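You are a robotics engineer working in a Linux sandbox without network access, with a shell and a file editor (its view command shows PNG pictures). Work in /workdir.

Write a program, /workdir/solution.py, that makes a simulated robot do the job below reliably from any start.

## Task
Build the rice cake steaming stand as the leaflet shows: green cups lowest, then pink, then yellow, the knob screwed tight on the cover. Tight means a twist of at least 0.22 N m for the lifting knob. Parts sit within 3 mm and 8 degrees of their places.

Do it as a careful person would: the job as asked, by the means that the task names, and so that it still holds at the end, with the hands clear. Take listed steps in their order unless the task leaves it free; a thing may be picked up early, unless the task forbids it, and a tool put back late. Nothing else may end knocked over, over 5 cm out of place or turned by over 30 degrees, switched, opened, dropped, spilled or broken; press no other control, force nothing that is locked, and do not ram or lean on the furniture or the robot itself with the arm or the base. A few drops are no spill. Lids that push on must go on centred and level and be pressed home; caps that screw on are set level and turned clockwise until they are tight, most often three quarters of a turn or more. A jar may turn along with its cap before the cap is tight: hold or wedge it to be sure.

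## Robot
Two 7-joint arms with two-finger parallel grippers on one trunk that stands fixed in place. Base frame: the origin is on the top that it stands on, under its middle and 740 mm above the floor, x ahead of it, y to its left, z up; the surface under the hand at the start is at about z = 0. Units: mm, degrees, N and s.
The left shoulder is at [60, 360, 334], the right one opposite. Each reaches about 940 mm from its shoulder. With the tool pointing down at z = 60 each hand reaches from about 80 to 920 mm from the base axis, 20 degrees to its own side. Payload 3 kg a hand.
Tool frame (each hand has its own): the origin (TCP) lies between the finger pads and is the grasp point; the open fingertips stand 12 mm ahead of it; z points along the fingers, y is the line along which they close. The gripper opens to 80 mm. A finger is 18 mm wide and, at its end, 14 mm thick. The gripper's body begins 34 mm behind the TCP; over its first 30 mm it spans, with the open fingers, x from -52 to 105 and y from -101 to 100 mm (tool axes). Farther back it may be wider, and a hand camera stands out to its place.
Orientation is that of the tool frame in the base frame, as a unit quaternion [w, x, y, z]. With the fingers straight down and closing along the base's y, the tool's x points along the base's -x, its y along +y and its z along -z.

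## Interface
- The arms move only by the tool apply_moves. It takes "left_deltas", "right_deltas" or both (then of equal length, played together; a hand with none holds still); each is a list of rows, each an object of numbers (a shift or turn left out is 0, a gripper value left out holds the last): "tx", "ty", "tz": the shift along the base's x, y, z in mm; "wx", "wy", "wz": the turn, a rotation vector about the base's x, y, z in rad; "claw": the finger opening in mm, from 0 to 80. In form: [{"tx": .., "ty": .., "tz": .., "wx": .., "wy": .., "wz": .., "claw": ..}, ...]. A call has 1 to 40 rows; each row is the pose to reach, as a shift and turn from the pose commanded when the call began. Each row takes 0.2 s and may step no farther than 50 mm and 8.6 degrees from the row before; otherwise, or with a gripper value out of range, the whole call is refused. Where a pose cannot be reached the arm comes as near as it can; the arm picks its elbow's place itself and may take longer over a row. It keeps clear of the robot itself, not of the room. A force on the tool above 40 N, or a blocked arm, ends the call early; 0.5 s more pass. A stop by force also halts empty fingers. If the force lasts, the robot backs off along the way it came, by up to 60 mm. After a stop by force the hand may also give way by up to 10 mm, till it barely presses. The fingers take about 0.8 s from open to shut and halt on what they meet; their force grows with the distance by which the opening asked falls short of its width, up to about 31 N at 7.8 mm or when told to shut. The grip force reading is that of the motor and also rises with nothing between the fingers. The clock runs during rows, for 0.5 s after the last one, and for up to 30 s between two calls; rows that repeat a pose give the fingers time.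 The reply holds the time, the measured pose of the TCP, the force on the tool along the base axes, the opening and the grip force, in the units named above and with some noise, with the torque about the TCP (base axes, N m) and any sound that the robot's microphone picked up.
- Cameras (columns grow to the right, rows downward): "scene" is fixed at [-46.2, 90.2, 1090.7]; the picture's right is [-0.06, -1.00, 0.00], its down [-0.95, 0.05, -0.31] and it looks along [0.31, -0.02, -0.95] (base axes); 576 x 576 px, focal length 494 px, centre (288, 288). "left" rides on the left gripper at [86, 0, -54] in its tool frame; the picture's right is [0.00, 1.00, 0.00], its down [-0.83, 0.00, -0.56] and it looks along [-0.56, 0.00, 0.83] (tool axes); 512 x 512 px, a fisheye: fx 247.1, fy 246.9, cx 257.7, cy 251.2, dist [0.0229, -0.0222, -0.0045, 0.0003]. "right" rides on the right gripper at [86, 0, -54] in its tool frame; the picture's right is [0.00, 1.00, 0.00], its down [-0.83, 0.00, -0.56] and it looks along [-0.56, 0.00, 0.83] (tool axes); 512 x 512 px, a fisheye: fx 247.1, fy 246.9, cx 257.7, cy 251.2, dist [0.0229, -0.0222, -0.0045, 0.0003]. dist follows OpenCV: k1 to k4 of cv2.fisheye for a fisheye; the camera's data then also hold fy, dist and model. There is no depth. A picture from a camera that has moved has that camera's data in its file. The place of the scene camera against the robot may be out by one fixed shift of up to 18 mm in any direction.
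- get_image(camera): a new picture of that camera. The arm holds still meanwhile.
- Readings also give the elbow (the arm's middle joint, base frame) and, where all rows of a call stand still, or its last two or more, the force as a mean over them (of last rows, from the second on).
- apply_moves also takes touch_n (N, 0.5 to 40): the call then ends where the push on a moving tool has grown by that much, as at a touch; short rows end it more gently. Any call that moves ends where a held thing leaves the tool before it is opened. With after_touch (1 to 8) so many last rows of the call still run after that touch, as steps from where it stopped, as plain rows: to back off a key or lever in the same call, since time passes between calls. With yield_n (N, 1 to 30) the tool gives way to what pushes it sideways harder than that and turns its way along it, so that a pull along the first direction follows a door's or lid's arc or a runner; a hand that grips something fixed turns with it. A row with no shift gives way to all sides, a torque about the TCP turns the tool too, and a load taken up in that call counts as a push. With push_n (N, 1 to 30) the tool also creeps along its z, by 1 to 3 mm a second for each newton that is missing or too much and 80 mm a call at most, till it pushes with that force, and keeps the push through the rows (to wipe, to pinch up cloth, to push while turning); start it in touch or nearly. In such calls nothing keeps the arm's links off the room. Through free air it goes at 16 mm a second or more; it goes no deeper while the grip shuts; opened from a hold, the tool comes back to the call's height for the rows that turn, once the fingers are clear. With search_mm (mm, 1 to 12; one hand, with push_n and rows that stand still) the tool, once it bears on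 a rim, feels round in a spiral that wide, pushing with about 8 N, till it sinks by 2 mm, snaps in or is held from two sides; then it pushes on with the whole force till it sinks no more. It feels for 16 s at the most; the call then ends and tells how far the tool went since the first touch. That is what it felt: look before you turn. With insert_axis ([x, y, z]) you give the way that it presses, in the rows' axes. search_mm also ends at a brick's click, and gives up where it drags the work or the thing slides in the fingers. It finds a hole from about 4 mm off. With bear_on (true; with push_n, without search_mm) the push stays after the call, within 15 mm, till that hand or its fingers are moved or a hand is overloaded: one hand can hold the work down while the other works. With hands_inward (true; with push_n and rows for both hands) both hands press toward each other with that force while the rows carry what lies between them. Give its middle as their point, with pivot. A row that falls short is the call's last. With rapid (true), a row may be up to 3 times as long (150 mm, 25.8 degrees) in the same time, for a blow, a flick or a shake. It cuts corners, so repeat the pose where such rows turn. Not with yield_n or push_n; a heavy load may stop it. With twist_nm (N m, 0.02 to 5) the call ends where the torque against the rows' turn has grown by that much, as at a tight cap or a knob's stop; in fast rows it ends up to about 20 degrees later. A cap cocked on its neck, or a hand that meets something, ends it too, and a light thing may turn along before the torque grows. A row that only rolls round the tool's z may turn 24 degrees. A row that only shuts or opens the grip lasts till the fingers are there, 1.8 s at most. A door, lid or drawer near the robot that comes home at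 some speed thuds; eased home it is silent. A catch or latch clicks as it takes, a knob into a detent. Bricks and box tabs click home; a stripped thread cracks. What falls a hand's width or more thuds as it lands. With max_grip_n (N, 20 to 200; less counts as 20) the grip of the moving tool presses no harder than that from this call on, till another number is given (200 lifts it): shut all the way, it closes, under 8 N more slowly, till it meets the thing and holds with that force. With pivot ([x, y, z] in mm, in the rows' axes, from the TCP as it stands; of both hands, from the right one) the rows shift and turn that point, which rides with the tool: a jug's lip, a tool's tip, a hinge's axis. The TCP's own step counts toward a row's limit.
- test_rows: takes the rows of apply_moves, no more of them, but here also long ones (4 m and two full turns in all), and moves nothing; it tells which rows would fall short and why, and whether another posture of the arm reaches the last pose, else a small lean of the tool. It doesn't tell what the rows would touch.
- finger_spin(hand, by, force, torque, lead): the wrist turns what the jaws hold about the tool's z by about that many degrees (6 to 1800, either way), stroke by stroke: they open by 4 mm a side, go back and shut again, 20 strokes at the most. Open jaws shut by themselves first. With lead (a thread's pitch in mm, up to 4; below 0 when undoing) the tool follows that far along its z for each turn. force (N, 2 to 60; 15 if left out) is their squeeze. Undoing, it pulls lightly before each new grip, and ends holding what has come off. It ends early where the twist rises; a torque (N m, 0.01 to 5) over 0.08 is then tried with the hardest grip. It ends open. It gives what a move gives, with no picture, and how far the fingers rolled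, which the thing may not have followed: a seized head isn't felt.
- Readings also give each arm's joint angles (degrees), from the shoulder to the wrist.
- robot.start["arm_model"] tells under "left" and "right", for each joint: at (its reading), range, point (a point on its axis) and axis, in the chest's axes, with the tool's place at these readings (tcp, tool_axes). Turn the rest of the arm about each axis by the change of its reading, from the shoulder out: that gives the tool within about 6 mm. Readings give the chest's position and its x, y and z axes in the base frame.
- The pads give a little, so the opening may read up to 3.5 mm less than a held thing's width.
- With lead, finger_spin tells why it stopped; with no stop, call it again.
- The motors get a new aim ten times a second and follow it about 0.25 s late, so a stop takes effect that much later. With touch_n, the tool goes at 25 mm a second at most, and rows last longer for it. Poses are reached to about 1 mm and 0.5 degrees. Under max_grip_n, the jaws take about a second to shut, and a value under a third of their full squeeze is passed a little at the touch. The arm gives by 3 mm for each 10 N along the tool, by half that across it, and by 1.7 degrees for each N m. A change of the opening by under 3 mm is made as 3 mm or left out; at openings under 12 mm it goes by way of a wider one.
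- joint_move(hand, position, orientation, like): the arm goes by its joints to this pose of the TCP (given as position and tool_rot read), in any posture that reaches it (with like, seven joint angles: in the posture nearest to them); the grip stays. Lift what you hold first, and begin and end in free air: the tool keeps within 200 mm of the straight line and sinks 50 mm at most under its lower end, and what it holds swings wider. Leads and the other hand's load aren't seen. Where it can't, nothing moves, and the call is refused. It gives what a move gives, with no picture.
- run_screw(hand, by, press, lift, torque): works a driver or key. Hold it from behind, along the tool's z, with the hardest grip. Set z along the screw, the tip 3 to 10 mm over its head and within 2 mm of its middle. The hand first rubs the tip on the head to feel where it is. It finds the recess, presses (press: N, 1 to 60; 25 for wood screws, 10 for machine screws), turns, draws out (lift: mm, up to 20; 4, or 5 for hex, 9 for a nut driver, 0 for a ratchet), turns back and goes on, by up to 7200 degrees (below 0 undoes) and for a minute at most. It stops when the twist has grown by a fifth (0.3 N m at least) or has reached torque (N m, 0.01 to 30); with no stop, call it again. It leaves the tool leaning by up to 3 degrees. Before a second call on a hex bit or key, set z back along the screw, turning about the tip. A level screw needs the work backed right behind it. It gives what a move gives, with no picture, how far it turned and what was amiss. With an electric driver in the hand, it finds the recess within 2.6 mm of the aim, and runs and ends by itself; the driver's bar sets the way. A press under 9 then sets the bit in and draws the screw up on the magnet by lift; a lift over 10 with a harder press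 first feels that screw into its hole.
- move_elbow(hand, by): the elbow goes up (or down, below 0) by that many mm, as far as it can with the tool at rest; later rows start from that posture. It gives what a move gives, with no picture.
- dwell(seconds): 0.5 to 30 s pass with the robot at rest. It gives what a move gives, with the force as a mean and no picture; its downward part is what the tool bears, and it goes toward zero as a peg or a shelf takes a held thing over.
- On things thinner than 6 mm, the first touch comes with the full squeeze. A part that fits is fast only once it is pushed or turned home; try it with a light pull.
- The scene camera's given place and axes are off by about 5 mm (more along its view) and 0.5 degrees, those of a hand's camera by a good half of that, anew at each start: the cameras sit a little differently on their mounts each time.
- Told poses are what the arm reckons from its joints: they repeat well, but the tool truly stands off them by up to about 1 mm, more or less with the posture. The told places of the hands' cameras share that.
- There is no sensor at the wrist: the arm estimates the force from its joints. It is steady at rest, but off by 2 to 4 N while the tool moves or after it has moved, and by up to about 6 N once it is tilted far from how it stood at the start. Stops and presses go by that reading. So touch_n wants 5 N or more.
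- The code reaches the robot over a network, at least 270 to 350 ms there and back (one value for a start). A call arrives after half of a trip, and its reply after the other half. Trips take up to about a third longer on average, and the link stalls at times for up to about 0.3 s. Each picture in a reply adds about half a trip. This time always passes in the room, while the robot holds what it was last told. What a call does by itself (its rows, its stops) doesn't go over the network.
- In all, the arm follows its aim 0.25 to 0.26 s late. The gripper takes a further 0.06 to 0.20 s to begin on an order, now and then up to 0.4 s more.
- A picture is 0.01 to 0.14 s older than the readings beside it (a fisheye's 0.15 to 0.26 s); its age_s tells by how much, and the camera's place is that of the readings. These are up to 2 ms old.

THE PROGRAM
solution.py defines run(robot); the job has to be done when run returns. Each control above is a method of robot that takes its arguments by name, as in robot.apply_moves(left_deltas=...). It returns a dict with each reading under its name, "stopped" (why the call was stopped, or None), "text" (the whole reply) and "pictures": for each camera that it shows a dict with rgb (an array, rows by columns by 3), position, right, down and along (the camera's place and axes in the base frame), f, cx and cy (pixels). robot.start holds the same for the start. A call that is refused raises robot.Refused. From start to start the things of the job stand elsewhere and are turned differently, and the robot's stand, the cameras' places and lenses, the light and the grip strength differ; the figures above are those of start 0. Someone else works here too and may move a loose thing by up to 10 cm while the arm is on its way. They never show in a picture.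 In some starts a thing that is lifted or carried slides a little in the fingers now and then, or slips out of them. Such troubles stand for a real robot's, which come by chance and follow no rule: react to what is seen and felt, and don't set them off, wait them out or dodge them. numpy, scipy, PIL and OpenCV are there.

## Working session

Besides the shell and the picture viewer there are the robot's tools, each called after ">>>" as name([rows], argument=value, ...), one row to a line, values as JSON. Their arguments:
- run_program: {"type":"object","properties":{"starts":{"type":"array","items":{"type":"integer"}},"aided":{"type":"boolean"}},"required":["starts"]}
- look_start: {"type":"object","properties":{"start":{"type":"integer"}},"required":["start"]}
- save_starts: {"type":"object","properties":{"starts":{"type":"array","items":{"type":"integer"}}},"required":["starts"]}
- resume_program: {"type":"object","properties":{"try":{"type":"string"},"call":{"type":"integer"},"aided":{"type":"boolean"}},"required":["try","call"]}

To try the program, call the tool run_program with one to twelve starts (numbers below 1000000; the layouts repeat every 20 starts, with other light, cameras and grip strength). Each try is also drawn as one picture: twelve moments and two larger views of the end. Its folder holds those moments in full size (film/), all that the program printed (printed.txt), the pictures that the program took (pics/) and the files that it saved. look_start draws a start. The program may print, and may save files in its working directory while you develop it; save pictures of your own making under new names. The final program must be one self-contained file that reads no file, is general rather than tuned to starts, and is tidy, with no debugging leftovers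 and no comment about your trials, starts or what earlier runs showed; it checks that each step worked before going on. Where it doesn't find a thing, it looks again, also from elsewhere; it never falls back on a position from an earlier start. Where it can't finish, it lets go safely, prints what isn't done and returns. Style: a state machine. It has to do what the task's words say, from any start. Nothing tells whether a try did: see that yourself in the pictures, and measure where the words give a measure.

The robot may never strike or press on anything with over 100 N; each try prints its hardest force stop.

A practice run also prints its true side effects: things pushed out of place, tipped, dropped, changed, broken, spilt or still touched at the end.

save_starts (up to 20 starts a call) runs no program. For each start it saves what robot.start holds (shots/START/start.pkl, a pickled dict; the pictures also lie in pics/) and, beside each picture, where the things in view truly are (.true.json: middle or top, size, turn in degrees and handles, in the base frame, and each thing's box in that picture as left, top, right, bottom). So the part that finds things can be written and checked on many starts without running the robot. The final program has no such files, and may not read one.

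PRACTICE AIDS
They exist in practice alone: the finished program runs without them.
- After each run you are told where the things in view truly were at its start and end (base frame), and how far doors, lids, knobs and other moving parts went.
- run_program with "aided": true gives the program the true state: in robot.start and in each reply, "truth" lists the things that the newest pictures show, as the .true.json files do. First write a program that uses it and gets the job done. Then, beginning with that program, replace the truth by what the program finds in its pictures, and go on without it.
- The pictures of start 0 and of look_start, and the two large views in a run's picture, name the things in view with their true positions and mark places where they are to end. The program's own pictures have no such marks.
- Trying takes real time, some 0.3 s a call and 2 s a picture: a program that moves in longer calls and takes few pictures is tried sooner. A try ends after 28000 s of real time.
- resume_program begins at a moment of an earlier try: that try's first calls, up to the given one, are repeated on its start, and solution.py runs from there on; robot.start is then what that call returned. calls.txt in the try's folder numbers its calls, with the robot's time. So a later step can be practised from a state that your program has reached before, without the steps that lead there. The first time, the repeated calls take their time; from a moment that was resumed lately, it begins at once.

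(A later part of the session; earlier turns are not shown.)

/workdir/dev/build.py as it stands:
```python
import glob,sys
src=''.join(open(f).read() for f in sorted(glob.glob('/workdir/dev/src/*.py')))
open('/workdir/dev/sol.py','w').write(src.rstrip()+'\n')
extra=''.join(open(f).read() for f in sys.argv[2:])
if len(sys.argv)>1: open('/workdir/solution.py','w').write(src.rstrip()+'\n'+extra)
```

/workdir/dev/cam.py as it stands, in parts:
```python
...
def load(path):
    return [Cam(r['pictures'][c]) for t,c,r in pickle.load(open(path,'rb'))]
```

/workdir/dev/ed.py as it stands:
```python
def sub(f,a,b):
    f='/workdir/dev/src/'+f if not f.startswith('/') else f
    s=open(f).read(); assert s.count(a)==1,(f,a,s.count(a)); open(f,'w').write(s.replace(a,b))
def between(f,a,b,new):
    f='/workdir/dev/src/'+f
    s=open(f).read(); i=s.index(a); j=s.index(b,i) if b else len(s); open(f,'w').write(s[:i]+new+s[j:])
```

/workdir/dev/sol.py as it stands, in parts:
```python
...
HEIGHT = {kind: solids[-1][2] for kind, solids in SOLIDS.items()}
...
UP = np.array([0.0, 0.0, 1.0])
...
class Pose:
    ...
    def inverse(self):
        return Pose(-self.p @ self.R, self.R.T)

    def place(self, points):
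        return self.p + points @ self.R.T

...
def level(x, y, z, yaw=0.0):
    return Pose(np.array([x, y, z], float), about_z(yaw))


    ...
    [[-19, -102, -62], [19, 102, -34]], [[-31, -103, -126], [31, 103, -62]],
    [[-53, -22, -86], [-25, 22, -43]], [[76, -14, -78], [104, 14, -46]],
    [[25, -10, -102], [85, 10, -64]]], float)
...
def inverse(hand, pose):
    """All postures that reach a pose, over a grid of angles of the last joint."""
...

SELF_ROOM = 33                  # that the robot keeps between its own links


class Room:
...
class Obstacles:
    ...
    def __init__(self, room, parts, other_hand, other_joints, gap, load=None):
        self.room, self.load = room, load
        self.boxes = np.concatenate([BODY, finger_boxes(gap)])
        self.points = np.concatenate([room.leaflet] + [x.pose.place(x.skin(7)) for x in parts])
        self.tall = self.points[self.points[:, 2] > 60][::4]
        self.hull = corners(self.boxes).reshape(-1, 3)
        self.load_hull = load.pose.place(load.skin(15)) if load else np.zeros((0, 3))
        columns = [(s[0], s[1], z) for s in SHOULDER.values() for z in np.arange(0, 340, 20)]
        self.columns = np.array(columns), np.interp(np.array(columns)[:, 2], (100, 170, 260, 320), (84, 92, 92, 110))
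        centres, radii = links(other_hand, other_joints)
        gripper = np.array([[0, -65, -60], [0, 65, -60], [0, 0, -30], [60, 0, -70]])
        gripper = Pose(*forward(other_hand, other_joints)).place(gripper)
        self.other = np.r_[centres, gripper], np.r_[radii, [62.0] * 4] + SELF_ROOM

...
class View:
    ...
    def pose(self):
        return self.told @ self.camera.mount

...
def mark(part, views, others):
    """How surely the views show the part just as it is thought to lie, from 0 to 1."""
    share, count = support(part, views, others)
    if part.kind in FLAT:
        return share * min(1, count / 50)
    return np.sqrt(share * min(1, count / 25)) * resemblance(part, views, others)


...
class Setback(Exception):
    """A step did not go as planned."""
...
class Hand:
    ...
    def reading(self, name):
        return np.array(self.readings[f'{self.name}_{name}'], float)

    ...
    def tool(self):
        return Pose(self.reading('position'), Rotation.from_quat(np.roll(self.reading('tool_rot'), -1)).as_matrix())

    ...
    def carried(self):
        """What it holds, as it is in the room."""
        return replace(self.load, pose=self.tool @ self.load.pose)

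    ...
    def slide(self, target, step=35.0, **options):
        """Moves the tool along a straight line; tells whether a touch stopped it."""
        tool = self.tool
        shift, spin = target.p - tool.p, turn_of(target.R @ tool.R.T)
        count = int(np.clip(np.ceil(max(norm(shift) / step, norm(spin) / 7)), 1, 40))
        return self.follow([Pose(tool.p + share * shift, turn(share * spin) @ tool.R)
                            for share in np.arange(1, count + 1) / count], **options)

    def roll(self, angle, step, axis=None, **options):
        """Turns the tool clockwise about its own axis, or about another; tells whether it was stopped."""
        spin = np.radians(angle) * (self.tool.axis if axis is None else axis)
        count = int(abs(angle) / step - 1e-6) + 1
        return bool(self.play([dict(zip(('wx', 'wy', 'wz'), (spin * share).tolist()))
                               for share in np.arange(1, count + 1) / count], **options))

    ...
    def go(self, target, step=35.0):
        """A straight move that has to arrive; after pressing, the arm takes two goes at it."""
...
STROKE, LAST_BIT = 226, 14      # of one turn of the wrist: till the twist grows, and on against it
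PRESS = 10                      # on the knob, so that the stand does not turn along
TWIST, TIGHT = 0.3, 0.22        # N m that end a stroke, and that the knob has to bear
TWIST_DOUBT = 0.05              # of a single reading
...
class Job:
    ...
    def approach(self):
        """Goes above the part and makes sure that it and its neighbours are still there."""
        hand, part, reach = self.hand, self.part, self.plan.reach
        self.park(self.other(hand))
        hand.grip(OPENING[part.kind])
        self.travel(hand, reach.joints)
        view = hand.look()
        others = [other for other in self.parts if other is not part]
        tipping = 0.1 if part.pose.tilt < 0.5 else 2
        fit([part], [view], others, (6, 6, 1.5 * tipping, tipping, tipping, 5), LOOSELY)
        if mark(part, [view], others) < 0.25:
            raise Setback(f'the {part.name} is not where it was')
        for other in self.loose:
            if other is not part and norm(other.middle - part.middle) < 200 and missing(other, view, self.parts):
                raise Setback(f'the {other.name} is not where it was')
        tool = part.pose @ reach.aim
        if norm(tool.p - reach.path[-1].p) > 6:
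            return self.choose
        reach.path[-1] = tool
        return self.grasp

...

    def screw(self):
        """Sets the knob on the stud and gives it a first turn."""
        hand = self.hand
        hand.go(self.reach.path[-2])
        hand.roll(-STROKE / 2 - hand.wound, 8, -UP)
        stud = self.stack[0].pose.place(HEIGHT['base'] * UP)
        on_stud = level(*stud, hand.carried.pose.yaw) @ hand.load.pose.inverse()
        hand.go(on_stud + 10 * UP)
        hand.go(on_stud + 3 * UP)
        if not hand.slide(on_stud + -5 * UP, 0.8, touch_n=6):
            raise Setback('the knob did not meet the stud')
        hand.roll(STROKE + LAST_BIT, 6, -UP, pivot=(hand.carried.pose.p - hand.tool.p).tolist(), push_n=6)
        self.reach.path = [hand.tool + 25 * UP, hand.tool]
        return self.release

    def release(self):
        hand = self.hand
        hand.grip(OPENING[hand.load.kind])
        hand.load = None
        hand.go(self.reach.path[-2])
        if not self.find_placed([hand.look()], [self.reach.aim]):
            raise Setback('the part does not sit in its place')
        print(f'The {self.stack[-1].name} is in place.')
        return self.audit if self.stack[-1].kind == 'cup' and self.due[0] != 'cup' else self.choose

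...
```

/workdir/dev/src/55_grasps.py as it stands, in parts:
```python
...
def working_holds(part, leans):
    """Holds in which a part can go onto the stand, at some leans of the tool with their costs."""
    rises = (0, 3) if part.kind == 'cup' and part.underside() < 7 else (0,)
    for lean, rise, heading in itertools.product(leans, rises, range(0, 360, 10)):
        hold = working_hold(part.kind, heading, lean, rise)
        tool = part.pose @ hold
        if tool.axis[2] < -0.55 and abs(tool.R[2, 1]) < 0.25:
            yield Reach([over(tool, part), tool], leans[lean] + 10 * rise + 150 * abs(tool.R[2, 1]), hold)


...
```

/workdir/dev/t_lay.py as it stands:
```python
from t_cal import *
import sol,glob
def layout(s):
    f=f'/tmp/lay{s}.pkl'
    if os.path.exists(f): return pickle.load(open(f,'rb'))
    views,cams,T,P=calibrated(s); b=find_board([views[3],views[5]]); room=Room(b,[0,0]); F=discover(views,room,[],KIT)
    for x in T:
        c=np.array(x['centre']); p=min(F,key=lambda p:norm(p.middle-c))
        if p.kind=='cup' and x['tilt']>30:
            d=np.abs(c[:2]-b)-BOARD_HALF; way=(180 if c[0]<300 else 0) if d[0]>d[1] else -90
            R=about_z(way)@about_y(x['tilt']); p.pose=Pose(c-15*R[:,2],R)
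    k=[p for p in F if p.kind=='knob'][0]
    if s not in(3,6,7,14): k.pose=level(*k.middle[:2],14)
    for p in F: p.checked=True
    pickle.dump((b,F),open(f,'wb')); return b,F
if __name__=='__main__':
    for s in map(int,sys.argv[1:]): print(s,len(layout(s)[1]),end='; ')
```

```bash
cd /workdir/dev; cat > /tmp/e.py <<'E'
from ed import *
sub('60_job.py',"if mark(part, [view], others) < 0.25:\n            raise Setback(f'the {part.name} is not where it was')",
 "if mark(part, [view], others) < (0.25 if part.kind == 'knob' else 0.42):\n            raise Setback(f'the {part.name} is not where it was')")
sub('30_room.py',"""        self.columns = np.array(columns), np.interp(np.array(columns)[:, 2], (100, 170, 260, 320), (84, 92, 92, 110))
""","""        self.columns = np.array(columns), np.interp(np.array(columns)[:, 2], *COLUMN)
""")
sub('30_room.py',"SELF_ROOM = 33                  # that the robot keeps between its own links\n",
"SELF_ROOM = 33                  # that the robot keeps between its own links\nCOLUMN = (100, 140, 160, 180, 260, 320), (84, 96, 95, 91, 92, 110)      # under a shoulder: heights, radii\n")
sub('20_arm.py',"[[-53, -22, -86], [-25, 22, -43]]","[[-55, -22, -86], [-25, 22, -43]]")
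between('60_job.py',"    def screw(self):","    def release(self):",'''    def screw(self):
        """Sets the knob on the stud and gives it a first turn; a light pull tells whether the thread
        has caught. The fingers centre the knob, so what it seems to be off by is the camera's error."""
        hand, hold = self.hand, self.hand.load.pose
        stud = self.stack[0].pose.place(HEIGHT['base'] * UP) - hold.p[1] * hand.tool.R[:, 1]
        hand.load.pose = Pose(hold.p * [1, 0, 1], hold.R)
        hand.go(self.reach.path[-2])
        hand.roll(-STROKE / 2 - hand.wound, 8, -UP)
        on_stud = level(*stud, hand.carried.pose.yaw) @ hand.load.pose.inverse()
        hand.go(on_stud + 10 * UP)
        hand.go(on_stud + 3 * UP)
        if not hand.slide(on_stud + -5 * UP, 0.8, touch_n=6):
            raise Setback('the knob did not meet the stud')
        hand.roll(STROKE + LAST_BIT, 6, -UP, pivot=(hand.carried.pose.p - hand.tool.p).tolist(), push_n=6)
        turned = hand.tool
        hand.slide(turned + PULL * UP, 1)
        if hand.tool.p[2] > turned.p[2] + 2:
            self.plan.direct = self.setbacks < 1
            raise Setback('the knob did not catch the thread')
        self.reach.path = [turned + 25 * UP, turned]
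        return self.release

''')
sub('60_job.py',"TWIST, TIGHT =","PULL = 7                        # by which the arm is told to rise; the stand's weight holds it back\nTWIST, TIGHT =")
E
PYTHONPATH=. python3 /tmp/e.py; cat ed.py; python3 build.py x harness.py; grep -n "def screw" -A26 sol.py | tail -14; grep -n "def release" sol.py; ./lg 027_start18 | grep "^--- screw"; ./lg 027_start13 | grep "^--- screw"; cat /tmp/pl.sh
```

```text
def sub(f,a,b):
    f='/workdir/dev/src/'+f if not f.startswith('/') else f
    s=open(f).read(); assert s.count(a)==1,(f,a,s.count(a)); open(f,'w').write(s.replace(a,b))
def between(f,a,b,new):
    f='/workdir/dev/src/'+f
    s=open(f).read(); i=s.index(a); j=s.index(b,i) if b else len(s); open(f,'w').write(s[:i]+new+s[j:])
1749-        hand.roll(STROKE + LAST_BIT, 6, -UP, pivot=(hand.carried.pose.p - hand.tool.p).tolist(), push_n=6)
1750-        turned = hand.tool
1751-        hand.slide(turned + PULL * UP, 1)
1752-        if hand.tool.p[2] > turned.p[2] + 2:
1753-            self.plan.direct = self.setbacks < 1
1754-            raise Setback('the knob did not catch the thread')
1755-        self.reach.path = [turned + 25 * UP, turned]
1756-        return self.release
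1757-
1758-    def release(self):
1759-        hand = self.hand
1760-        hand.grip(OPENING[hand.load.kind])
1761-        hand.load = None
1762-        hand.go(self.reach.path[-2])
1758:    def release(self):
--- screw @524 step 17
--- screw @639 step 17
--- screw @419 step 17
cd /workdir/dev; for s in "$@"; do echo $s; done | OMP_NUM_THREADS=1 OPENBLAS_NUM_THREADS=1 xargs -P2 -n1 timeout 200 python3 t_plan.py
```

```bash
cd /workdir/dev; cat > /tmp/e.py <<'E'
from ed import *
sub('60_job.py',"if hand.tool.p[2] > turned.p[2] + 2:","if hand.tool.p[2] > turned.p[2] + 2 and hand.reading('wrist_force')[2] > -8:")
E
PYTHONPATH=. python3 /tmp/e.py; python3 build.py x harness.py; echo "027_start18 screw" > resume.txt; (bash /tmp/pl.sh 3 5 7 15 14 11 17 19 > /tmp/pl.out 2>&1 &)
```

```text
(no output)
```

>>> resume_program(try="027_start18", call=524)

```text
start 18: the program ran to its end; ended at 1330 s after 155 calls; force stops 0; side effects: none; picture: runs/030_start18/film.png
truly, at the start (base frame, mm): steaming tier middle [251.0, 456.0, 36.0], turned -28.0 degrees; green cake cup middle [444.0, -145.0, 29.0], turned 83.0 degrees; green cake cup middle [270.0, -105.0, 29.0], turned 135.0 degrees; green cake cup middle [369.0, -388.0, 16.0], turned 67.0 degrees; green cake cup middle [192.0, -71.0, 15.0], turned -177.0 degrees; steaming tier middle [496.0, 392.0, 36.0], turned -99.0 degrees; pink cake cup middle [442.0, -14.0, 29.0], turned 166.0 degrees; pink cake cup middle [198.0, -316.0, 16.0], turned 133.0 degrees; pink cake cup middle [370.0, -319.0, 29.0], turned -90.0 degrees; pink cake cup middle [366.0, -83.0, 29.0], turned 33.0 degrees; steaming tier middle [309.0, 266.0, 36.0], turned 179.0 degrees; yellow cake cup middle [188.0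, 89.0, 15.0], turned -135.0 degrees; yellow cake cup middle [456.0, -385.0, 19.0], turned -112.0 degrees; yellow cake cup middle [468.0, -236.0, 29.0], turned 161.0 degrees; yellow cake cup middle [376.0, -164.0, 29.0], turned 153.0 degrees; drip cover middle [491.0, 181.0, 25.0], turned -108.0 degrees
truly, at the end (base frame, mm): steaming tier middle [306.0, 49.0, 146.0], turned 178.0 degrees; green cake cup middle [341.0, 84.0, 42.0], turned -142.0 degrees; steaming tier middle [306.0, 49.0, 102.0], turned 180.0 degrees; pink cake cup middle [341.0, 83.0, 86.0], turned -109.0 degrees; steaming tier middle [306.0, 49.0, 58.0], turned -179.0 degrees; drip cover middle [307.0, 49.0, 179.0], turned -90.0 degrees; lifting knob middle [306.0, 50.0, 203.0], turned -30.0 degrees; snake plant middle [610.0, -690.0, 250.0], turned -60.0 degrees
Setback: the knob did not catch the thread.
calls 679 clock 1329.9 real 902 cpu 12 step 18
```

```bash
cd /workdir/dev; W=230 ./lg 030_start18 | grep -v " joint \|look\|cpu\|  | " | sed -E "s/stopped in row ([0-9]+) \(\w+ hand\): the force on the tool changed.*/STOP\1/; s/'//g; s/\[[-0-9]+,[-0-9]+,[-0-9]+,[-0-9]+,[-0-9]+,[-0-9]+,[-0-9]+\]//" | cut -c1-150 | head -75; cat /tmp/pl.out | cut -c1-200
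```

```text
--- screw @524 step 17
525 982s apply l {tx: -44.86,ty: 78.87,tz: -1.26,wz: 0.02} -> [305.1,49.9,233.4]  g 32.3 F [1.8,0.8,1.2] T -0.12
526 984s apply l {wz: 1.1} -> [305.9,49.3,233.7]  g 32.3 F [1.2,2.4,0.8] T -0.24
527 985s apply l {tx: -0.33,ty: 0.34,tz: -6.97} -> [305.0,50.7,226.2]  g 32.3 F [-0.3,-0.2,2.1] T -0.08
528 986s apply l {tx: 0.57,ty: -1.06,tz: -6.47} -> [305.7,48.8,219.8]  g 32.3 F [1.4,1.5,3.0] T -0.09
529 988s apply l {tx: -0.13,ty: 0.84,tz: -8.07} -> [306.0,48.9,217.4]  g 32.3 F [-0.2,1.4,3.5] T -0.1 STOP6
530 997s apply l {wz: -4.19} -> [304.7,49.5,217.3]  g 32.3 F [-3.0,2.7,4.2] T -0.05
531 1000s apply l {tz: 7.0} -> [306.3,49.7,222.7]  g 32.3 F [-1.0,1.1,-0.1] T -0.19
!!! setback the knob did not catch the thread
--- recover @531 step 17
532 1001s apply l {tz: 10.06} -> [305.8,49.7,233.0]  g 32.3 F [-0.4,-0.3,-1.9] T -0.24
--- carry @532 step 17
    load knob [-0.1,-0.0,19.2] t179.8 y1.7 rod base [305.6,49.6,14.0] t0.0 y1.0 top cover [305.8,49.9,167.6] t0.1 y0.1
--- put_aside @532 step 17
538 1014s apply l {tz: -58.78} -> [444.8,217.9,38.0]  g 32.3 F [0.5,0.3,2.5] T -0.08 STOP12
539 1016s apply l {claw: 48.0} -> [444.8,216.8,38.2]  g 48.3 F [-0.1,0.1,2.0] T -0.12
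540 1017s apply l {tx: 0.1,ty: 0.26,tz: 55.06} -> [444.7,217.4,93.5]  g 48.3 F [-0.2,0.9,-2.6] T -0.21
--- survey @540 step 17
    mark[find_placed] 0.00 knob [305.5,49.5,194.6] t0.4 y1.0
--- choose @552 step 17
--- inspect @552 step 17
    knob [455.3,207.4,23.0] t64.6 y-41.0
--- choose @559 step 17
--- approach @559 step 17
560 1059s apply l {claw: 48.0} -> [447.3,216.4,117.3]  g 48.3 F [-0.3,0.4,1.4] T -0.11
    mark[approach] 0.72 knob [456.2,207.4,22.8] t64.5 y-41.4
    knob [456.2,207.4,22.8] t64.5 y-41.4
--- grasp @562 step 17
563 1065s apply l {tx: 1.15,ty: 0.19,tz: -60.35,wx: 0.01,wy: 0.01} -> [442.1,219.5,34.0]  g 48.3 F [-0.8,-0.2,2.2] T -0.15
564 1067s apply l {claw: 0.0} -> [442.0,219.3,34.1]  g 32.5 F [-0.8,-0.2,2.2] T -0.14
565 1069s apply l {tx: -0.54,ty: -0.54,tz: 60.44,wx: -0.01} -> [441.7,218.1,94.6]  g 32.5 F [-1.1,0.3,0.0] T -0.2
--- carry @565 step 17
    load knob [-15.4,-0.0,15.3] t129.0 y-1.3 rod base [305.3,49.0,14.0] t0.0 y1.0 top cover [305.5,49.3,167.5] t0.1 y0.0
--- put_aside @565 step 17
570 1079s apply l {tz: -59.46} -> [446.8,218.2,36.7]  g 32.5 F [1.3,0.8,0.6] T 0.05
571 1080s apply l {claw: 48.0} -> [447.0,218.1,36.5]  g 47.5 F [0.3,0.5,0.3] T 0.01
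572 1081s apply l {tx: -0.21,ty: -0.07,tz: 59.27,wz: 0.01} -> [446.1,217.8,95.8]  g 47.5 F [2.5,0.0,-0.5] T -0.02
--- survey @572 step 17
    mark[find_placed] 0.00 knob [304.5,50.1,193.0] t0.6 y1.0
--- choose @586 step 17
--- inspect @586 step 17
    knob [444.0,216.2,14.0] t0.0 y0.2
--- choose @593 step 17
--- approach @593 step 17
596 1131s apply r {claw: 48.0} -> [289.4,-688.0,358.9]  g 47.7 F [0.0,-0.8,-0.2] T -0.02
    mark[approach] 0.74 knob [444.7,216.2,14.0] t0.0 y0.2
    knob [444.7,216.2,14.0] t0.0 y0.2
--- grasp @599 step 17
600 1139s apply r {tx: 1.04,ty: -0.49,tz: -59.41} -> [445.6,216.2,35.6]  g 47.7 F [-0.4,-0.4,1.6] T 0.01
601 1141s apply r {claw: 0.0} -> [445.6,216.2,35.7]  g 32.3 F [-0.3,-0.3,1.4] T 0.01
602 1142s apply r {tx: -1.57,ty: 0.01,tz: 59.3} -> [443.2,215.6,94.5]  g 32.3 F [0.9,0.5,-0.5] T -0.01
--- carry @602 step 17
    load knob [-0.0,0.4,21.2] t179.1 y1.2 rod base [305.3,50.6,14.0] t0.0 y1.9 top cover [305.5,50.0,167.4] t0.2 y0.4
--- screw @604 step 17
605 1146s apply r {tx: -57.54,ty: -69.57,tz: -0.28,wx: -0.02,wy: 0.01,wz: 0.01} -> [305.1,50.7,234.7]  g 32.3 F [-0.1,0.1,-1.3] T -0.04
606 1151s apply r {wz: 2.84} -> [305.5,50.7,234.9]  g 32.3 F [0.4,-1.3,-0.9] T 0.0
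607 1152s apply r {tx: -0.04,ty: -0.67,tz: -6.18} -> [305.1,50.2,229.2]  g 32.3 F [-0.3,-0.1,0.1] T 0.0
608 1154s apply r {tx: 0.36,ty: -0.17,tz: -7.48} -> [306.0,49.8,221.5]  g 32.3 F [0.0,-0.2,0.5] T 0.0
609 1156s apply r {tx: -0.54,ty: 0.23,tz: -7.78,wz: -0.01} -> [305.4,49.8,217.3]  g 32.3 F [0.0,-1.8,0.2] T 0.01 STOP7
610 1165s apply r {wz: -4.19} -> [305.3,50.0,216.5]  g 32.3 F [-1.1,-4.6,4.5] T 0.06
611 1167s apply r {tz: 7.0} -> [305.3,50.3,216.6]  g 32.3 F [0.5,-0.8,-15.7] T 0.05
--- release @611 step 17
612 1169s apply r {claw: 48.0} -> [306.0,50.1,217.1]  g 48.3 F [0.9,-0.7,-0.5] T 0.01
613 1170s apply r {tx: -0.7,ty: -0.1,tz: 24.4} -> [304.8,49.7,246.7]  g 48.3 F [0.7,0.7,-2.6] T -0.08
614 1171s apply r {tx: 0.5,ty: 0.3,tz: -5.2} -> [305.7,50.3,241.3]  g 48.3 F [-0.5,-0.5,0.1] T 0.01
    mark[find_placed] 0.84 knob [305.0,49.8,195.7] t0.6 y1.9
    knob [305.0,49.8,193.5] t0.0 y1.9
--- choose @615 step 18
--- straddle @615 step 18
617 1175s apply r {claw: 48.0} -> [385.7,7.7,234.5]  g 48.3 F [-0.9,0.0,-0.2] T -0.05
619 1177s apply r {tx: -79.34,ty: 41.26,tz: 8.84,wz: -0.01} -> [305.9,48.8,243.7]  g 48.3 F [1.5,-0.3,-0.2] T 0.05
--- tighten @619 step 18
620 1180s apply r {wy: -0.01,wz: 4.22} -> [306.7,49.1,243.1]  g 48.3 F [0.6,-0.7,-0.1] T -0.03
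621 1181s apply r {tx: -0.34,ty: -0.14,tz: -28.76,wy: -0.01} -> [306.6,49.0,214.6]  g 48.3 F [0.1,-1.2,0.0] T -0.11
622 1183s apply r {claw: 0.0} -> [305.5,49.7,214.6]  g 32.3 F [-0.6,1.5,0.3] T -0.11
Traceback (most recent call last):
  File "/workdir/dev/t_plan.py", line 70, in <module>
    t=time.time(); job.run(job.clear)
                   ~~~~~~~^^^^^^^^^^^
  File "/workdir/dev/sol.py", line 1364, in run
    state = state()
  File "/workdir/dev/sol.py", line 1763, in release
    if not self.find_placed([hand.look()], [self.reach.aim]):
           ~~~~~~~~~~~~~~~~^^^^^^^^^^^^^^^^^^^^^^^^^^^^^^^^^
  File "/workdir/dev/sol.py", line 1522, in find_placed
    if ((sharpness if kind == 'cup' else mark)(part, views, self.parts) > 0.45 and part.pose.tilt < 7
        ~~~~~~~~~~~~~~~~~~~~~~~~~~~~~~~~~~~~~~^^^^^^^^^^^^^^^^^^^^^^^^^
  File "/workdir/dev/sol.py", line 695, in sharpness
    count = sum(len(trace(view, part, others)[0]) for view in views)
  File "/workdir/dev/sol.py", line 695, in <genexpr>
    count = sum(len(trace(view, part, others)[0]) for view in views)
                    ~~~~~^^^^^^^^^^^^^^^^^^^^
  File "/workdir/dev/sol.py", line 598, in trace
    eye = view.pose.p
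          ^^^^^^^^^
AttributeError: 'NoneType' object has no attribute 'pose'
Traceback (most recent call last):
  File "/workdir/dev/t_plan.py", line 70, in <module>
    t=time.time(); job.run(job.clear)
                   ~~~~~~~^^^^^^^^^^^
  File "/workdir/dev/sol.py", line 1364, in run
    state = state()
  File "/workdir/dev/sol.py", line 1763, in release
    if not self.find_placed([hand.look()], [self.reach.aim]):
           ~~~~~~~~~~~~~~~~^^^^^^^^^^^^^^^^^^^^^^^^^^^^^^^^^
  File "/workdir/dev/sol.py", line 1522, in find_placed
    if ((sharpness if kind == 'cup' else mark)(part, views, self.parts) > 0.45 and part.pose.tilt < 7
        ~~~~~~~~~~~~~~~~~~~~~~~~~~~~~~~~~~~~~~^^^^^^^^^^^^^^^^^^^^^^^^^
  File "/workdir/dev/sol.py", line 695, in sharpness
    count = sum(len(trace(view, part, others)[0]) for view in views)
  File "/workdir/dev/sol.py", line 695, in <genexpr>
    count = sum(len(trace(view, part, others)[0]) for view in views)
                    ~~~~~^^^^^^^^^^^^^^^^^^^^
  File "/workdir/dev/sol.py", line 598, in trace
    eye = view.pose.p
          ^^^^^^^^^
AttributeError: 'NoneType' object has no attribute 'pose'
Traceback (most recent call last):
  File "/workdir/dev/t_plan.py", line 70, in <module>
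    t=time.time(); job.run(job.clear)
                   ~~~~~~~^^^^^^^^^^^
  File "/workdir/dev/sol.py", line 1364, in run
    state = state()
  File "/workdir/dev/sol.py", line 1763, in release
    if not self.find_placed([hand.look()], [self.reach.aim]):
           ~~~~~~~~~~~~~~~~^^^^^^^^^^^^^^^^^^^^^^^^^^^^^^^^^
  File "/workdir/dev/sol.py", line 1522, in find_placed
    if ((sharpness if kind == 'cup' else mark)(part, views, self.parts) > 0.45 and part.pose.tilt < 7
        ~~~~~~~~~~~~~~~~~~~~~~~~~~~~~~~~~~~~~~^^^^^^^^^^^^^^^^^^^^^^^^^
  File "/workdir/dev/sol.py", line 695, in sharpness
    count = sum(len(trace(view, part, others)[0]) for view in views)
  File "/workdir/dev/sol.py", line 695, in <genexpr>
    count = sum(len(trace(view, part, others)[0]) for view in views)
                    ~~~~~^^^^^^^^^^^^^^^^^^^^
  File "/workdir/dev/sol.py", line 598, in trace
    eye = view.pose.p
          ^^^^^^^^^
AttributeError: 'NoneType' object has no attribute 'pose'
Traceback (most recent call last):
  File "/workdir/dev/t_plan.py", line 70, in <module>
    t=time.time(); job.run(job.clear)
                   ~~~~~~~^^^^^^^^^^^
  File "/workdir/dev/sol.py", line 1364, in run
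    state = state()
  File "/workdir/dev/sol.py", line 1763, in release
    if not self.find_placed([hand.look()], [self.reach.aim]):
           ~~~~~~~~~~~~~~~~^^^^^^^^^^^^^^^^^^^^^^^^^^^^^^^^^
  File "/workdir/dev/sol.py", line 1522, in find_placed
    if ((sharpness if kind == 'cup' else mark)(part, views, self.parts) > 0.45 and part.pose.tilt < 7
        ~~~~~~~~~~~~~~~~~~~~~~~~~~~~~~~~~~~~~~^^^^^^^^^^^^^^^^^^^^^^^^^
  File "/workdir/dev/sol.py", line 695, in sharpness
    count = sum(len(trace(view, part, others)[0]) for view in views)
  File "/workdir/dev/sol.py", line 695, in <genexpr>
    count = sum(len(trace(view, part, others)[0]) for view in views)
                    ~~~~~^^^^^^^^^^^^^^^^^^^^
  File "/workdir/dev/sol.py", line 598, in trace
    eye = view.pose.p
          ^^^^^^^^^
AttributeError: 'NoneType' object has no attribute 'pose'
Traceback (most recent call last):
  File "/workdir/dev/t_plan.py", line 70, in <module>
    t=time.time(); job.run(job.clear)
                   ~~~~~~~^^^^^^^^^^^
  File "/workdir/dev/sol.py", line 1364, in run
    state = state()
  File "/workdir/dev/sol.py", line 1763, in release
    if not self.find_placed([hand.look()], [self.reach.aim]):
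           ~~~~~~~~~~~~~~~~^^^^^^^^^^^^^^^^^^^^^^^^^^^^^^^^^
  File "/workdir/dev/sol.py", line 1522, in find_placed
    if ((sharpness if kind == 'cup' else mark)(part, views, self.parts) > 0.45 and part.pose.tilt < 7
        ~~~~~~~~~~~~~~~~~~~~~~~~~~~~~~~~~~~~~~^^^^^^^^^^^^^^^^^^^^^^^^^
  File "/workdir/dev/sol.py", line 695, in sharpness
    count = sum(len(trace(view, part, others)[0]) for view in views)
  File "/workdir/dev/sol.py", line 695, in <genexpr>
    count = sum(len(trace(view, part, others)[0]) for view in views)
                    ~~~~~^^^^^^^^^^^^^^^^^^^^
  File "/workdir/dev/sol.py", line 598, in trace
    eye = view.pose.p
          ^^^^^^^^^
AttributeError: 'NoneType' object has no attribute 'pose'
Traceback (most recent call last):
  File "/workdir/dev/t_plan.py", line 70, in <module>
    t=time.time(); job.run(job.clear)
                   ~~~~~~~^^^^^^^^^^^
  File "/workdir/dev/sol.py", line 1364, in run
    state = state()
  File "/workdir/dev/sol.py", line 1763, in release
    if not self.find_placed([hand.look()], [self.reach.aim]):
           ~~~~~~~~~~~~~~~~^^^^^^^^^^^^^^^^^^^^^^^^^^^^^^^^^
  File "/workdir/dev/sol.py", line 1522, in find_placed
    if ((sharpness if kind == 'cup' else mark)(part, views, self.parts) > 0.45 and part.pose.tilt < 7
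        ~~~~~~~~~~~~~~~~~~~~~~~~~~~~~~~~~~~~~~^^^^^^^^^^^^^^^^^^^^^^^^^
  File "/workdir/dev/sol.py", line 695, in sharpness
    count = sum(len(trace(view, part, others)[0]) for view in views)
  File "/workdir/dev/sol.py", line 695, in <genexpr>
    count = sum(len(trace(view, part, others)[0]) for view in views)
                    ~~~~~^^^^^^^^^^^^^^^^^^^^
  File "/workdir/dev/sol.py", line 598, in trace
    eye = view.pose.p
          ^^^^^^^^^
AttributeError: 'NoneType' object has no attribute 'pose'
Traceback (most recent call last):
  File "/workdir/dev/t_plan.py", line 70, in <module>
    t=time.time(); job.run(job.clear)
                   ~~~~~~~^^^^^^^^^^^
  File "/workdir/dev/sol.py", line 1364, in run
    state = state()
  File "/workdir/dev/sol.py", line 1763, in release
    if not self.find_placed([hand.look()], [self.reach.aim]):
           ~~~~~~~~~~~~~~~~^^^^^^^^^^^^^^^^^^^^^^^^^^^^^^^^^
  File "/workdir/dev/sol.py", line 1522, in find_placed
    if ((sharpness if kind == 'cup' else mark)(part, views, self.parts) > 0.45 and part.pose.tilt < 7
        ~~~~~~~~~~~~~~~~~~~~~~~~~~~~~~~~~~~~~~^^^^^^^^^^^^^^^^^^^^^^^^^
  File "/workdir/dev/sol.py", line 695, in sharpness
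    count = sum(len(trace(view, part, others)[0]) for view in views)
  File "/workdir/dev/sol.py", line 695, in <genexpr>
    count = sum(len(trace(view, part, others)[0]) for view in views)
                    ~~~~~^^^^^^^^^^^^^^^^^^^^
  File "/workdir/dev/sol.py", line 598, in trace
    eye = view.pose.p
          ^^^^^^^^^
AttributeError: 'NoneType' object has no attribute 'pose'
Traceback (most recent call last):
  File "/workdir/dev/t_plan.py", line 70, in <module>
    t=time.time(); job.run(job.clear)
                   ~~~~~~~^^^^^^^^^^^
  File "/workdir/dev/sol.py", line 1364, in run
    state = state()
  File "/workdir/dev/sol.py", line 1763, in release
    if not self.find_placed([hand.look()], [self.reach.aim]):
           ~~~~~~~~~~~~~~~~^^^^^^^^^^^^^^^^^^^^^^^^^^^^^^^^^
  File "/workdir/dev/sol.py", line 1522, in find_placed
    if ((sharpness if kind == 'cup' else mark)(part, views, self.parts) > 0.45 and part.pose.tilt < 7
        ~~~~~~~~~~~~~~~~~~~~~~~~~~~~~~~~~~~~~~^^^^^^^^^^^^^^^^^^^^^^^^^
  File "/workdir/dev/sol.py", line 695, in sharpness
    count = sum(len(trace(view, part, others)[0]) for view in views)
  File "/workdir/dev/sol.py", line 695, in <genexpr>
    count = sum(len(trace(view, part, others)[0]) for view in views)
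                    ~~~~~^^^^^^^^^^^^^^^^^^^^
  File "/workdir/dev/sol.py", line 598, in trace
    eye = view.pose.p
          ^^^^^^^^^
AttributeError: 'NoneType' object has no attribute 'pose'
```

```bash
cd /workdir/dev; cat > /tmp/e.py <<'E'
from ed import *
sub('55_grasps.py','''    """Holds in which a part can go onto the stand, at some leans of the tool with their costs."""
''','''    """Holds in which a part can go onto the stand, at some leans of the tool with their costs.
    The thread takes the knob only if it is quite straight, as it is when taken standing."""
    if part.kind == 'knob' and part.pose.tilt > 4:
        return
''')
E
PYTHONPATH=. python3 /tmp/e.py; python3 build.py x harness.py; sed -n 1,75p t_plan.py | cut -c1-220
```

```text
from t_lay import *
import os
class Fake:
    class Refused(Exception): pass
    def __init__(s,start): s.start=start; s.r=dict(start); s.n=0; s.trav=0
    worst=0
    def put(s,h,q):
        s.minslack=min(getattr(s,'minslack',99),slack(q)); s.maxtw=max(getattr(s,'maxtw',0),np.abs(q[[2,4]]).max())
        p,R=forward(h,q); s.trav+=np.abs(q-s.r[h+'_joint angles']).max(); s.n+=1
        s.r.update({h+'_position':p,h+'_tool_rot':np.roll(Rotation.from_matrix(R).as_quat(),1),h+'_joint angles':q}); return dict(s.r,stopped=None)
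    def joint_move(s,hand,like,**k): return s.put(hand,np.array(like))
    def apply_moves(s,**k):
        h='left' if 'left_deltas' in k else 'right'; row=k[h+'_deltas'][-1]; H=s.job.hands[h]
        if 'claw' in row:
            s.n+=1; s.r[h+'_finger_gap']=row['claw'] or HOLD_WIDTH[s.job.part.kind]; return dict(s.r,stopped=None)
        T=H.tool; T=Pose(T.p+[row['tx'],row['ty'],row['tz']],turn(np.degrees([row['wx'],row['wy'],row['wz']]))@T.R)
        Q=inverse(h,T)
        if not len(Q): return dict(s.r,stopped=None)
        return s.put(h,Q[norm(Q-H.joints).argmin()])
sol.Hand.look=lambda s:None
sol.fit=lambda *a,**k:None; sol.mark=lambda *a:1; sol.missing=lambda *a:False; sol.bore_yaw=lambda *a:0; sol.find_tip=lambda *a:(None,0)
class J(Job):
    def sight_load(s,*a): pass
    def orient(s):
        for hand in s.hands.values(): s.view_of([hand], np.array([526, SIDE[hand.name]*110, BOARD_TOP]), 420, 0, -10)
        s.room=Room(s.b,s.room.tripod); s.stack=[p for p in s.F if p.kind=='base']
        for h in s.hands.values(): h.home=None
        return s.calibrate
    def survey(s):
        sol.discover=lambda *a:list(s.keep); sol.best_views=lambda *a:[]
        s.keep=s.loose or [p for p in s.F if p.kind!='base']; s.find_placed=lambda *a:False
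        r=Job.survey(s); del s.find_placed; return r
    def seek_stand(s,v): pass
    def recount(s):
        spot=s.stack[s.top].pose.p+20*UP
        return s.view_of((s.hand,s.other(s.hand)), spot, max(200, 260 - spot[2]), bearing(spot - SHOULDER[s.hand.name]), -25)
    def inspect(s):
        sol.identify=lambda *a,**k:(s.part,1); return Job.inspect(s)
    def grasp(s):
        s.notes.append(f'{s.hand.name[0]}{s.plan.cost:.0f}'); V and print('  ',len(s.stack),s.notes[-1],desc(s.part),s.plan.direct,flush=True) if os.environ.get('W') else 0; return Job.grasp(s)
    def carry(s):
        r=Job.carry(s)
        if r==s.put_aside: s.notes[-1]+=f'[shift {desc(s.part)}]'
        return r
    def screw(s): s.stack.append(s.hand.load); return None
V=os.environ.get('V')
_go=sol.Hand.grip
def grip(h,o,**k):
    d=discomfort(h,h.joints[None])[0]
    if V and d>float(V) and (o==0 or h.load): print('     ',len(job.stack),'take' if o==0 else 'put ',h.name[0],job.part.name,np.round(h.tool.p).astype(int).tolist(),np.round(h.joints).astype(int).tolist(),f'lean {180-h.
    return _go(h,o,**k)
sol.Hand.grip=grip
_tr=sol.Hand.travel
def travel(h,route):
    d=discomfort(h,np.array(route))
    if V and len(route)>1 and d[:-1].max()>max(float(V),d[-1]+50,discomfort(h,h.joints[None])[0]+50): print('     ',len(job.stack),'  via',h.name[0],np.round(route[d[:-1].argmax()]).astype(int).tolist(),round(d[:-1].max(
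    return _tr(h,route)
sol.Hand.travel=travel
_fr=sol.find_route
def fr(hand,obstacles,goal,dice):
    t=time.time()
    try: return _fr(hand,obstacles,goal,dice)
    except Setback:
        pickle.dump((hand.name,hand.joints,hand.load,obstacles,goal),open(f'/tmp/rf_{s}_{len(job.stack)}_{hand.name}.pkl','wb')); raise
sol.find_route=fr
sol.print=lambda *a:(print('   ',len(job.stack),*a) if not a[0].startswith('The') else None)
for s in map(int,sys.argv[1:]):
    d=pickle.load(open(f'/workdir/shots/{s}/start.pkl','rb')); r=Fake(d); job=r.job=J(r); job.b,job.F=layout(s); job.notes=[]
    for p in job.F: p.checked=p.kind in FLAT or (p.kind=='cup' and p.pose.tilt<5)
    t=time.time(); job.run(job.clear)
    print(s,len(job.stack),f'{time.time()-t:.0f}s calls {r.n} trav {r.trav:.0f} slack {r.minslack:.0f} twist {r.maxtw:.0f}',*job.notes,flush=True)
```

```bash
cd /workdir/dev; sed -i "s/if part.kind == 'knob' and part.pose.tilt > 4:/if part.kind == 'knob' and part.pose.tilt > 15:/" src/55_grasps.py; python3 build.py x harness.py; sed -i 's/sol.mark=lambda \*a:1;/sol.mark=sol.sharpness=lambda *a:1;/' t_plan.py; bash /tmp/pl.sh 3 5 7 15 14 11 17 19 6 18 2>&1 | cut -c1-330 | tail -20
```

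```text
3 18 57s calls 346 trav 7657 slack 11 twist 82 r59 r181 r92 r203 l198 l50 r199 r86 r171 l147 r315 r157 r73 r112 l1103[shift yellow cup [ 212.1 -354.    10.2] tilt 54.0 yaw 0.0] r71 r61 l636[shift knob [544.   45.7  18.1] tilt 94.0 yaw 0.8] l566[shift knob [454.1 214.7  21. ] tilt 54.0 yaw -29.9] l36
5 18 75s calls 395 trav 9944 slack 0 twist 164 l72 l237 r224 l349[shift green cup [ 198.6 -173.2    0. ] tilt 0.0 yaw -0.1] r149 l846[shift green cup [ 197. -275.   21.] tilt 90.0 yaw 0.0] r176 l73 l223 l127 r143 r140 r362[shift tier [214.4 239.7  13.9] tilt 10.6 yaw 24.4] l35 l243 r174 r119 r937[shift yellow cup [ 204.1 -490.  
15 18 45s calls 365 trav 9244 slack 2 twist 162 r83 r174 l132 r244 l422[shift pink cup [ 274.  -338.7   14. ] tilt 0.0 yaw 0.7] l1314[shift green cup [ 203.3 -359.    10.4] tilt 55.0 yaw 0.0] l142 l44 r198 r94 r137 r142 l595 r171 l113 r116 r85 r77 l81
7 18 67s calls 354 trav 8549 slack 3 twist 77 l364 r334 r190 l229 r206 l600 r327 r156 l194 r121 l589[shift tier [295.3 418.2  14. ] tilt 0.0 yaw -0.1] r75 r260 r102 l142 r79 l230[shift cover [456.5 417.9  14. ] tilt 0.0 yaw 0.6] r75 r191
11 18 45s calls 346 trav 8311 slack 10 twist 152 r59 r197 l138 r139 r139 l69 r194 r109 r132 l1064[shift pink cup [ 211.3 -291.    10.4] tilt 55.0 yaw 0.0] r156 l445 r172 r69 r95 l286 r84 l80
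14 18 66s calls 447 trav 11700 slack 11 twist 79 r56 l209 r198 l276 l530[shift green cup [ 205.3 -144.    10.4] tilt 55.0 yaw 0.0] l115 l41 l193 r195 r124 l1141[shift pink cup [ 211.1 -334.    10.2] tilt 54.0 yaw 0.0] r158 r225 r195 l164 l97 r61 r61 l1399[shift knob [613.5  10.6  25.7] tilt 179.3 yaw 29.3] l1101[shift knob [445.
17 18 58s calls 350 trav 8694 slack 9 twist 95 r63 l218 l126 r194 r220 l47 l191 r113 l176 r124 r457[shift tier [215.1 289.5  13.6] tilt 10.0 yaw 3.8] l51 l194 l105 r198 r1157[shift yellow cup [ 206.2 -374.     8.2] tilt 38.0 yaw 0.0] r195 l58 r114
19 18 54s calls 319 trav 7411 slack 0 twist 144 l48 l194 l109 l209 l253 r124 l218 r116 r156 r635 r513[shift tier [254.6 374.6  11.6] tilt 10.1 yaw -31.3] l77 l184 r109 l148 r95 r60 r75
6 18 57s calls 346 trav 8513 slack 11 twist 153 l86 r206 r134 l205 l134 r159 r185 r113 r124 r116 l418 r174 r74 r128 l111 l66 l516[shift knob [538.6 118.9   8.4] tilt 63.2 yaw 2.5] r47
18 18 51s calls 337 trav 8240 slack 10 twist 152 r71 r181 r109 r136 r182 l67 r197 r93 r141 l232 l463 r167 r68 r88 r523[shift yellow cup [188.1  89.2   0. ] tilt 0.0 yaw -0.1] r80 r61 r91
```

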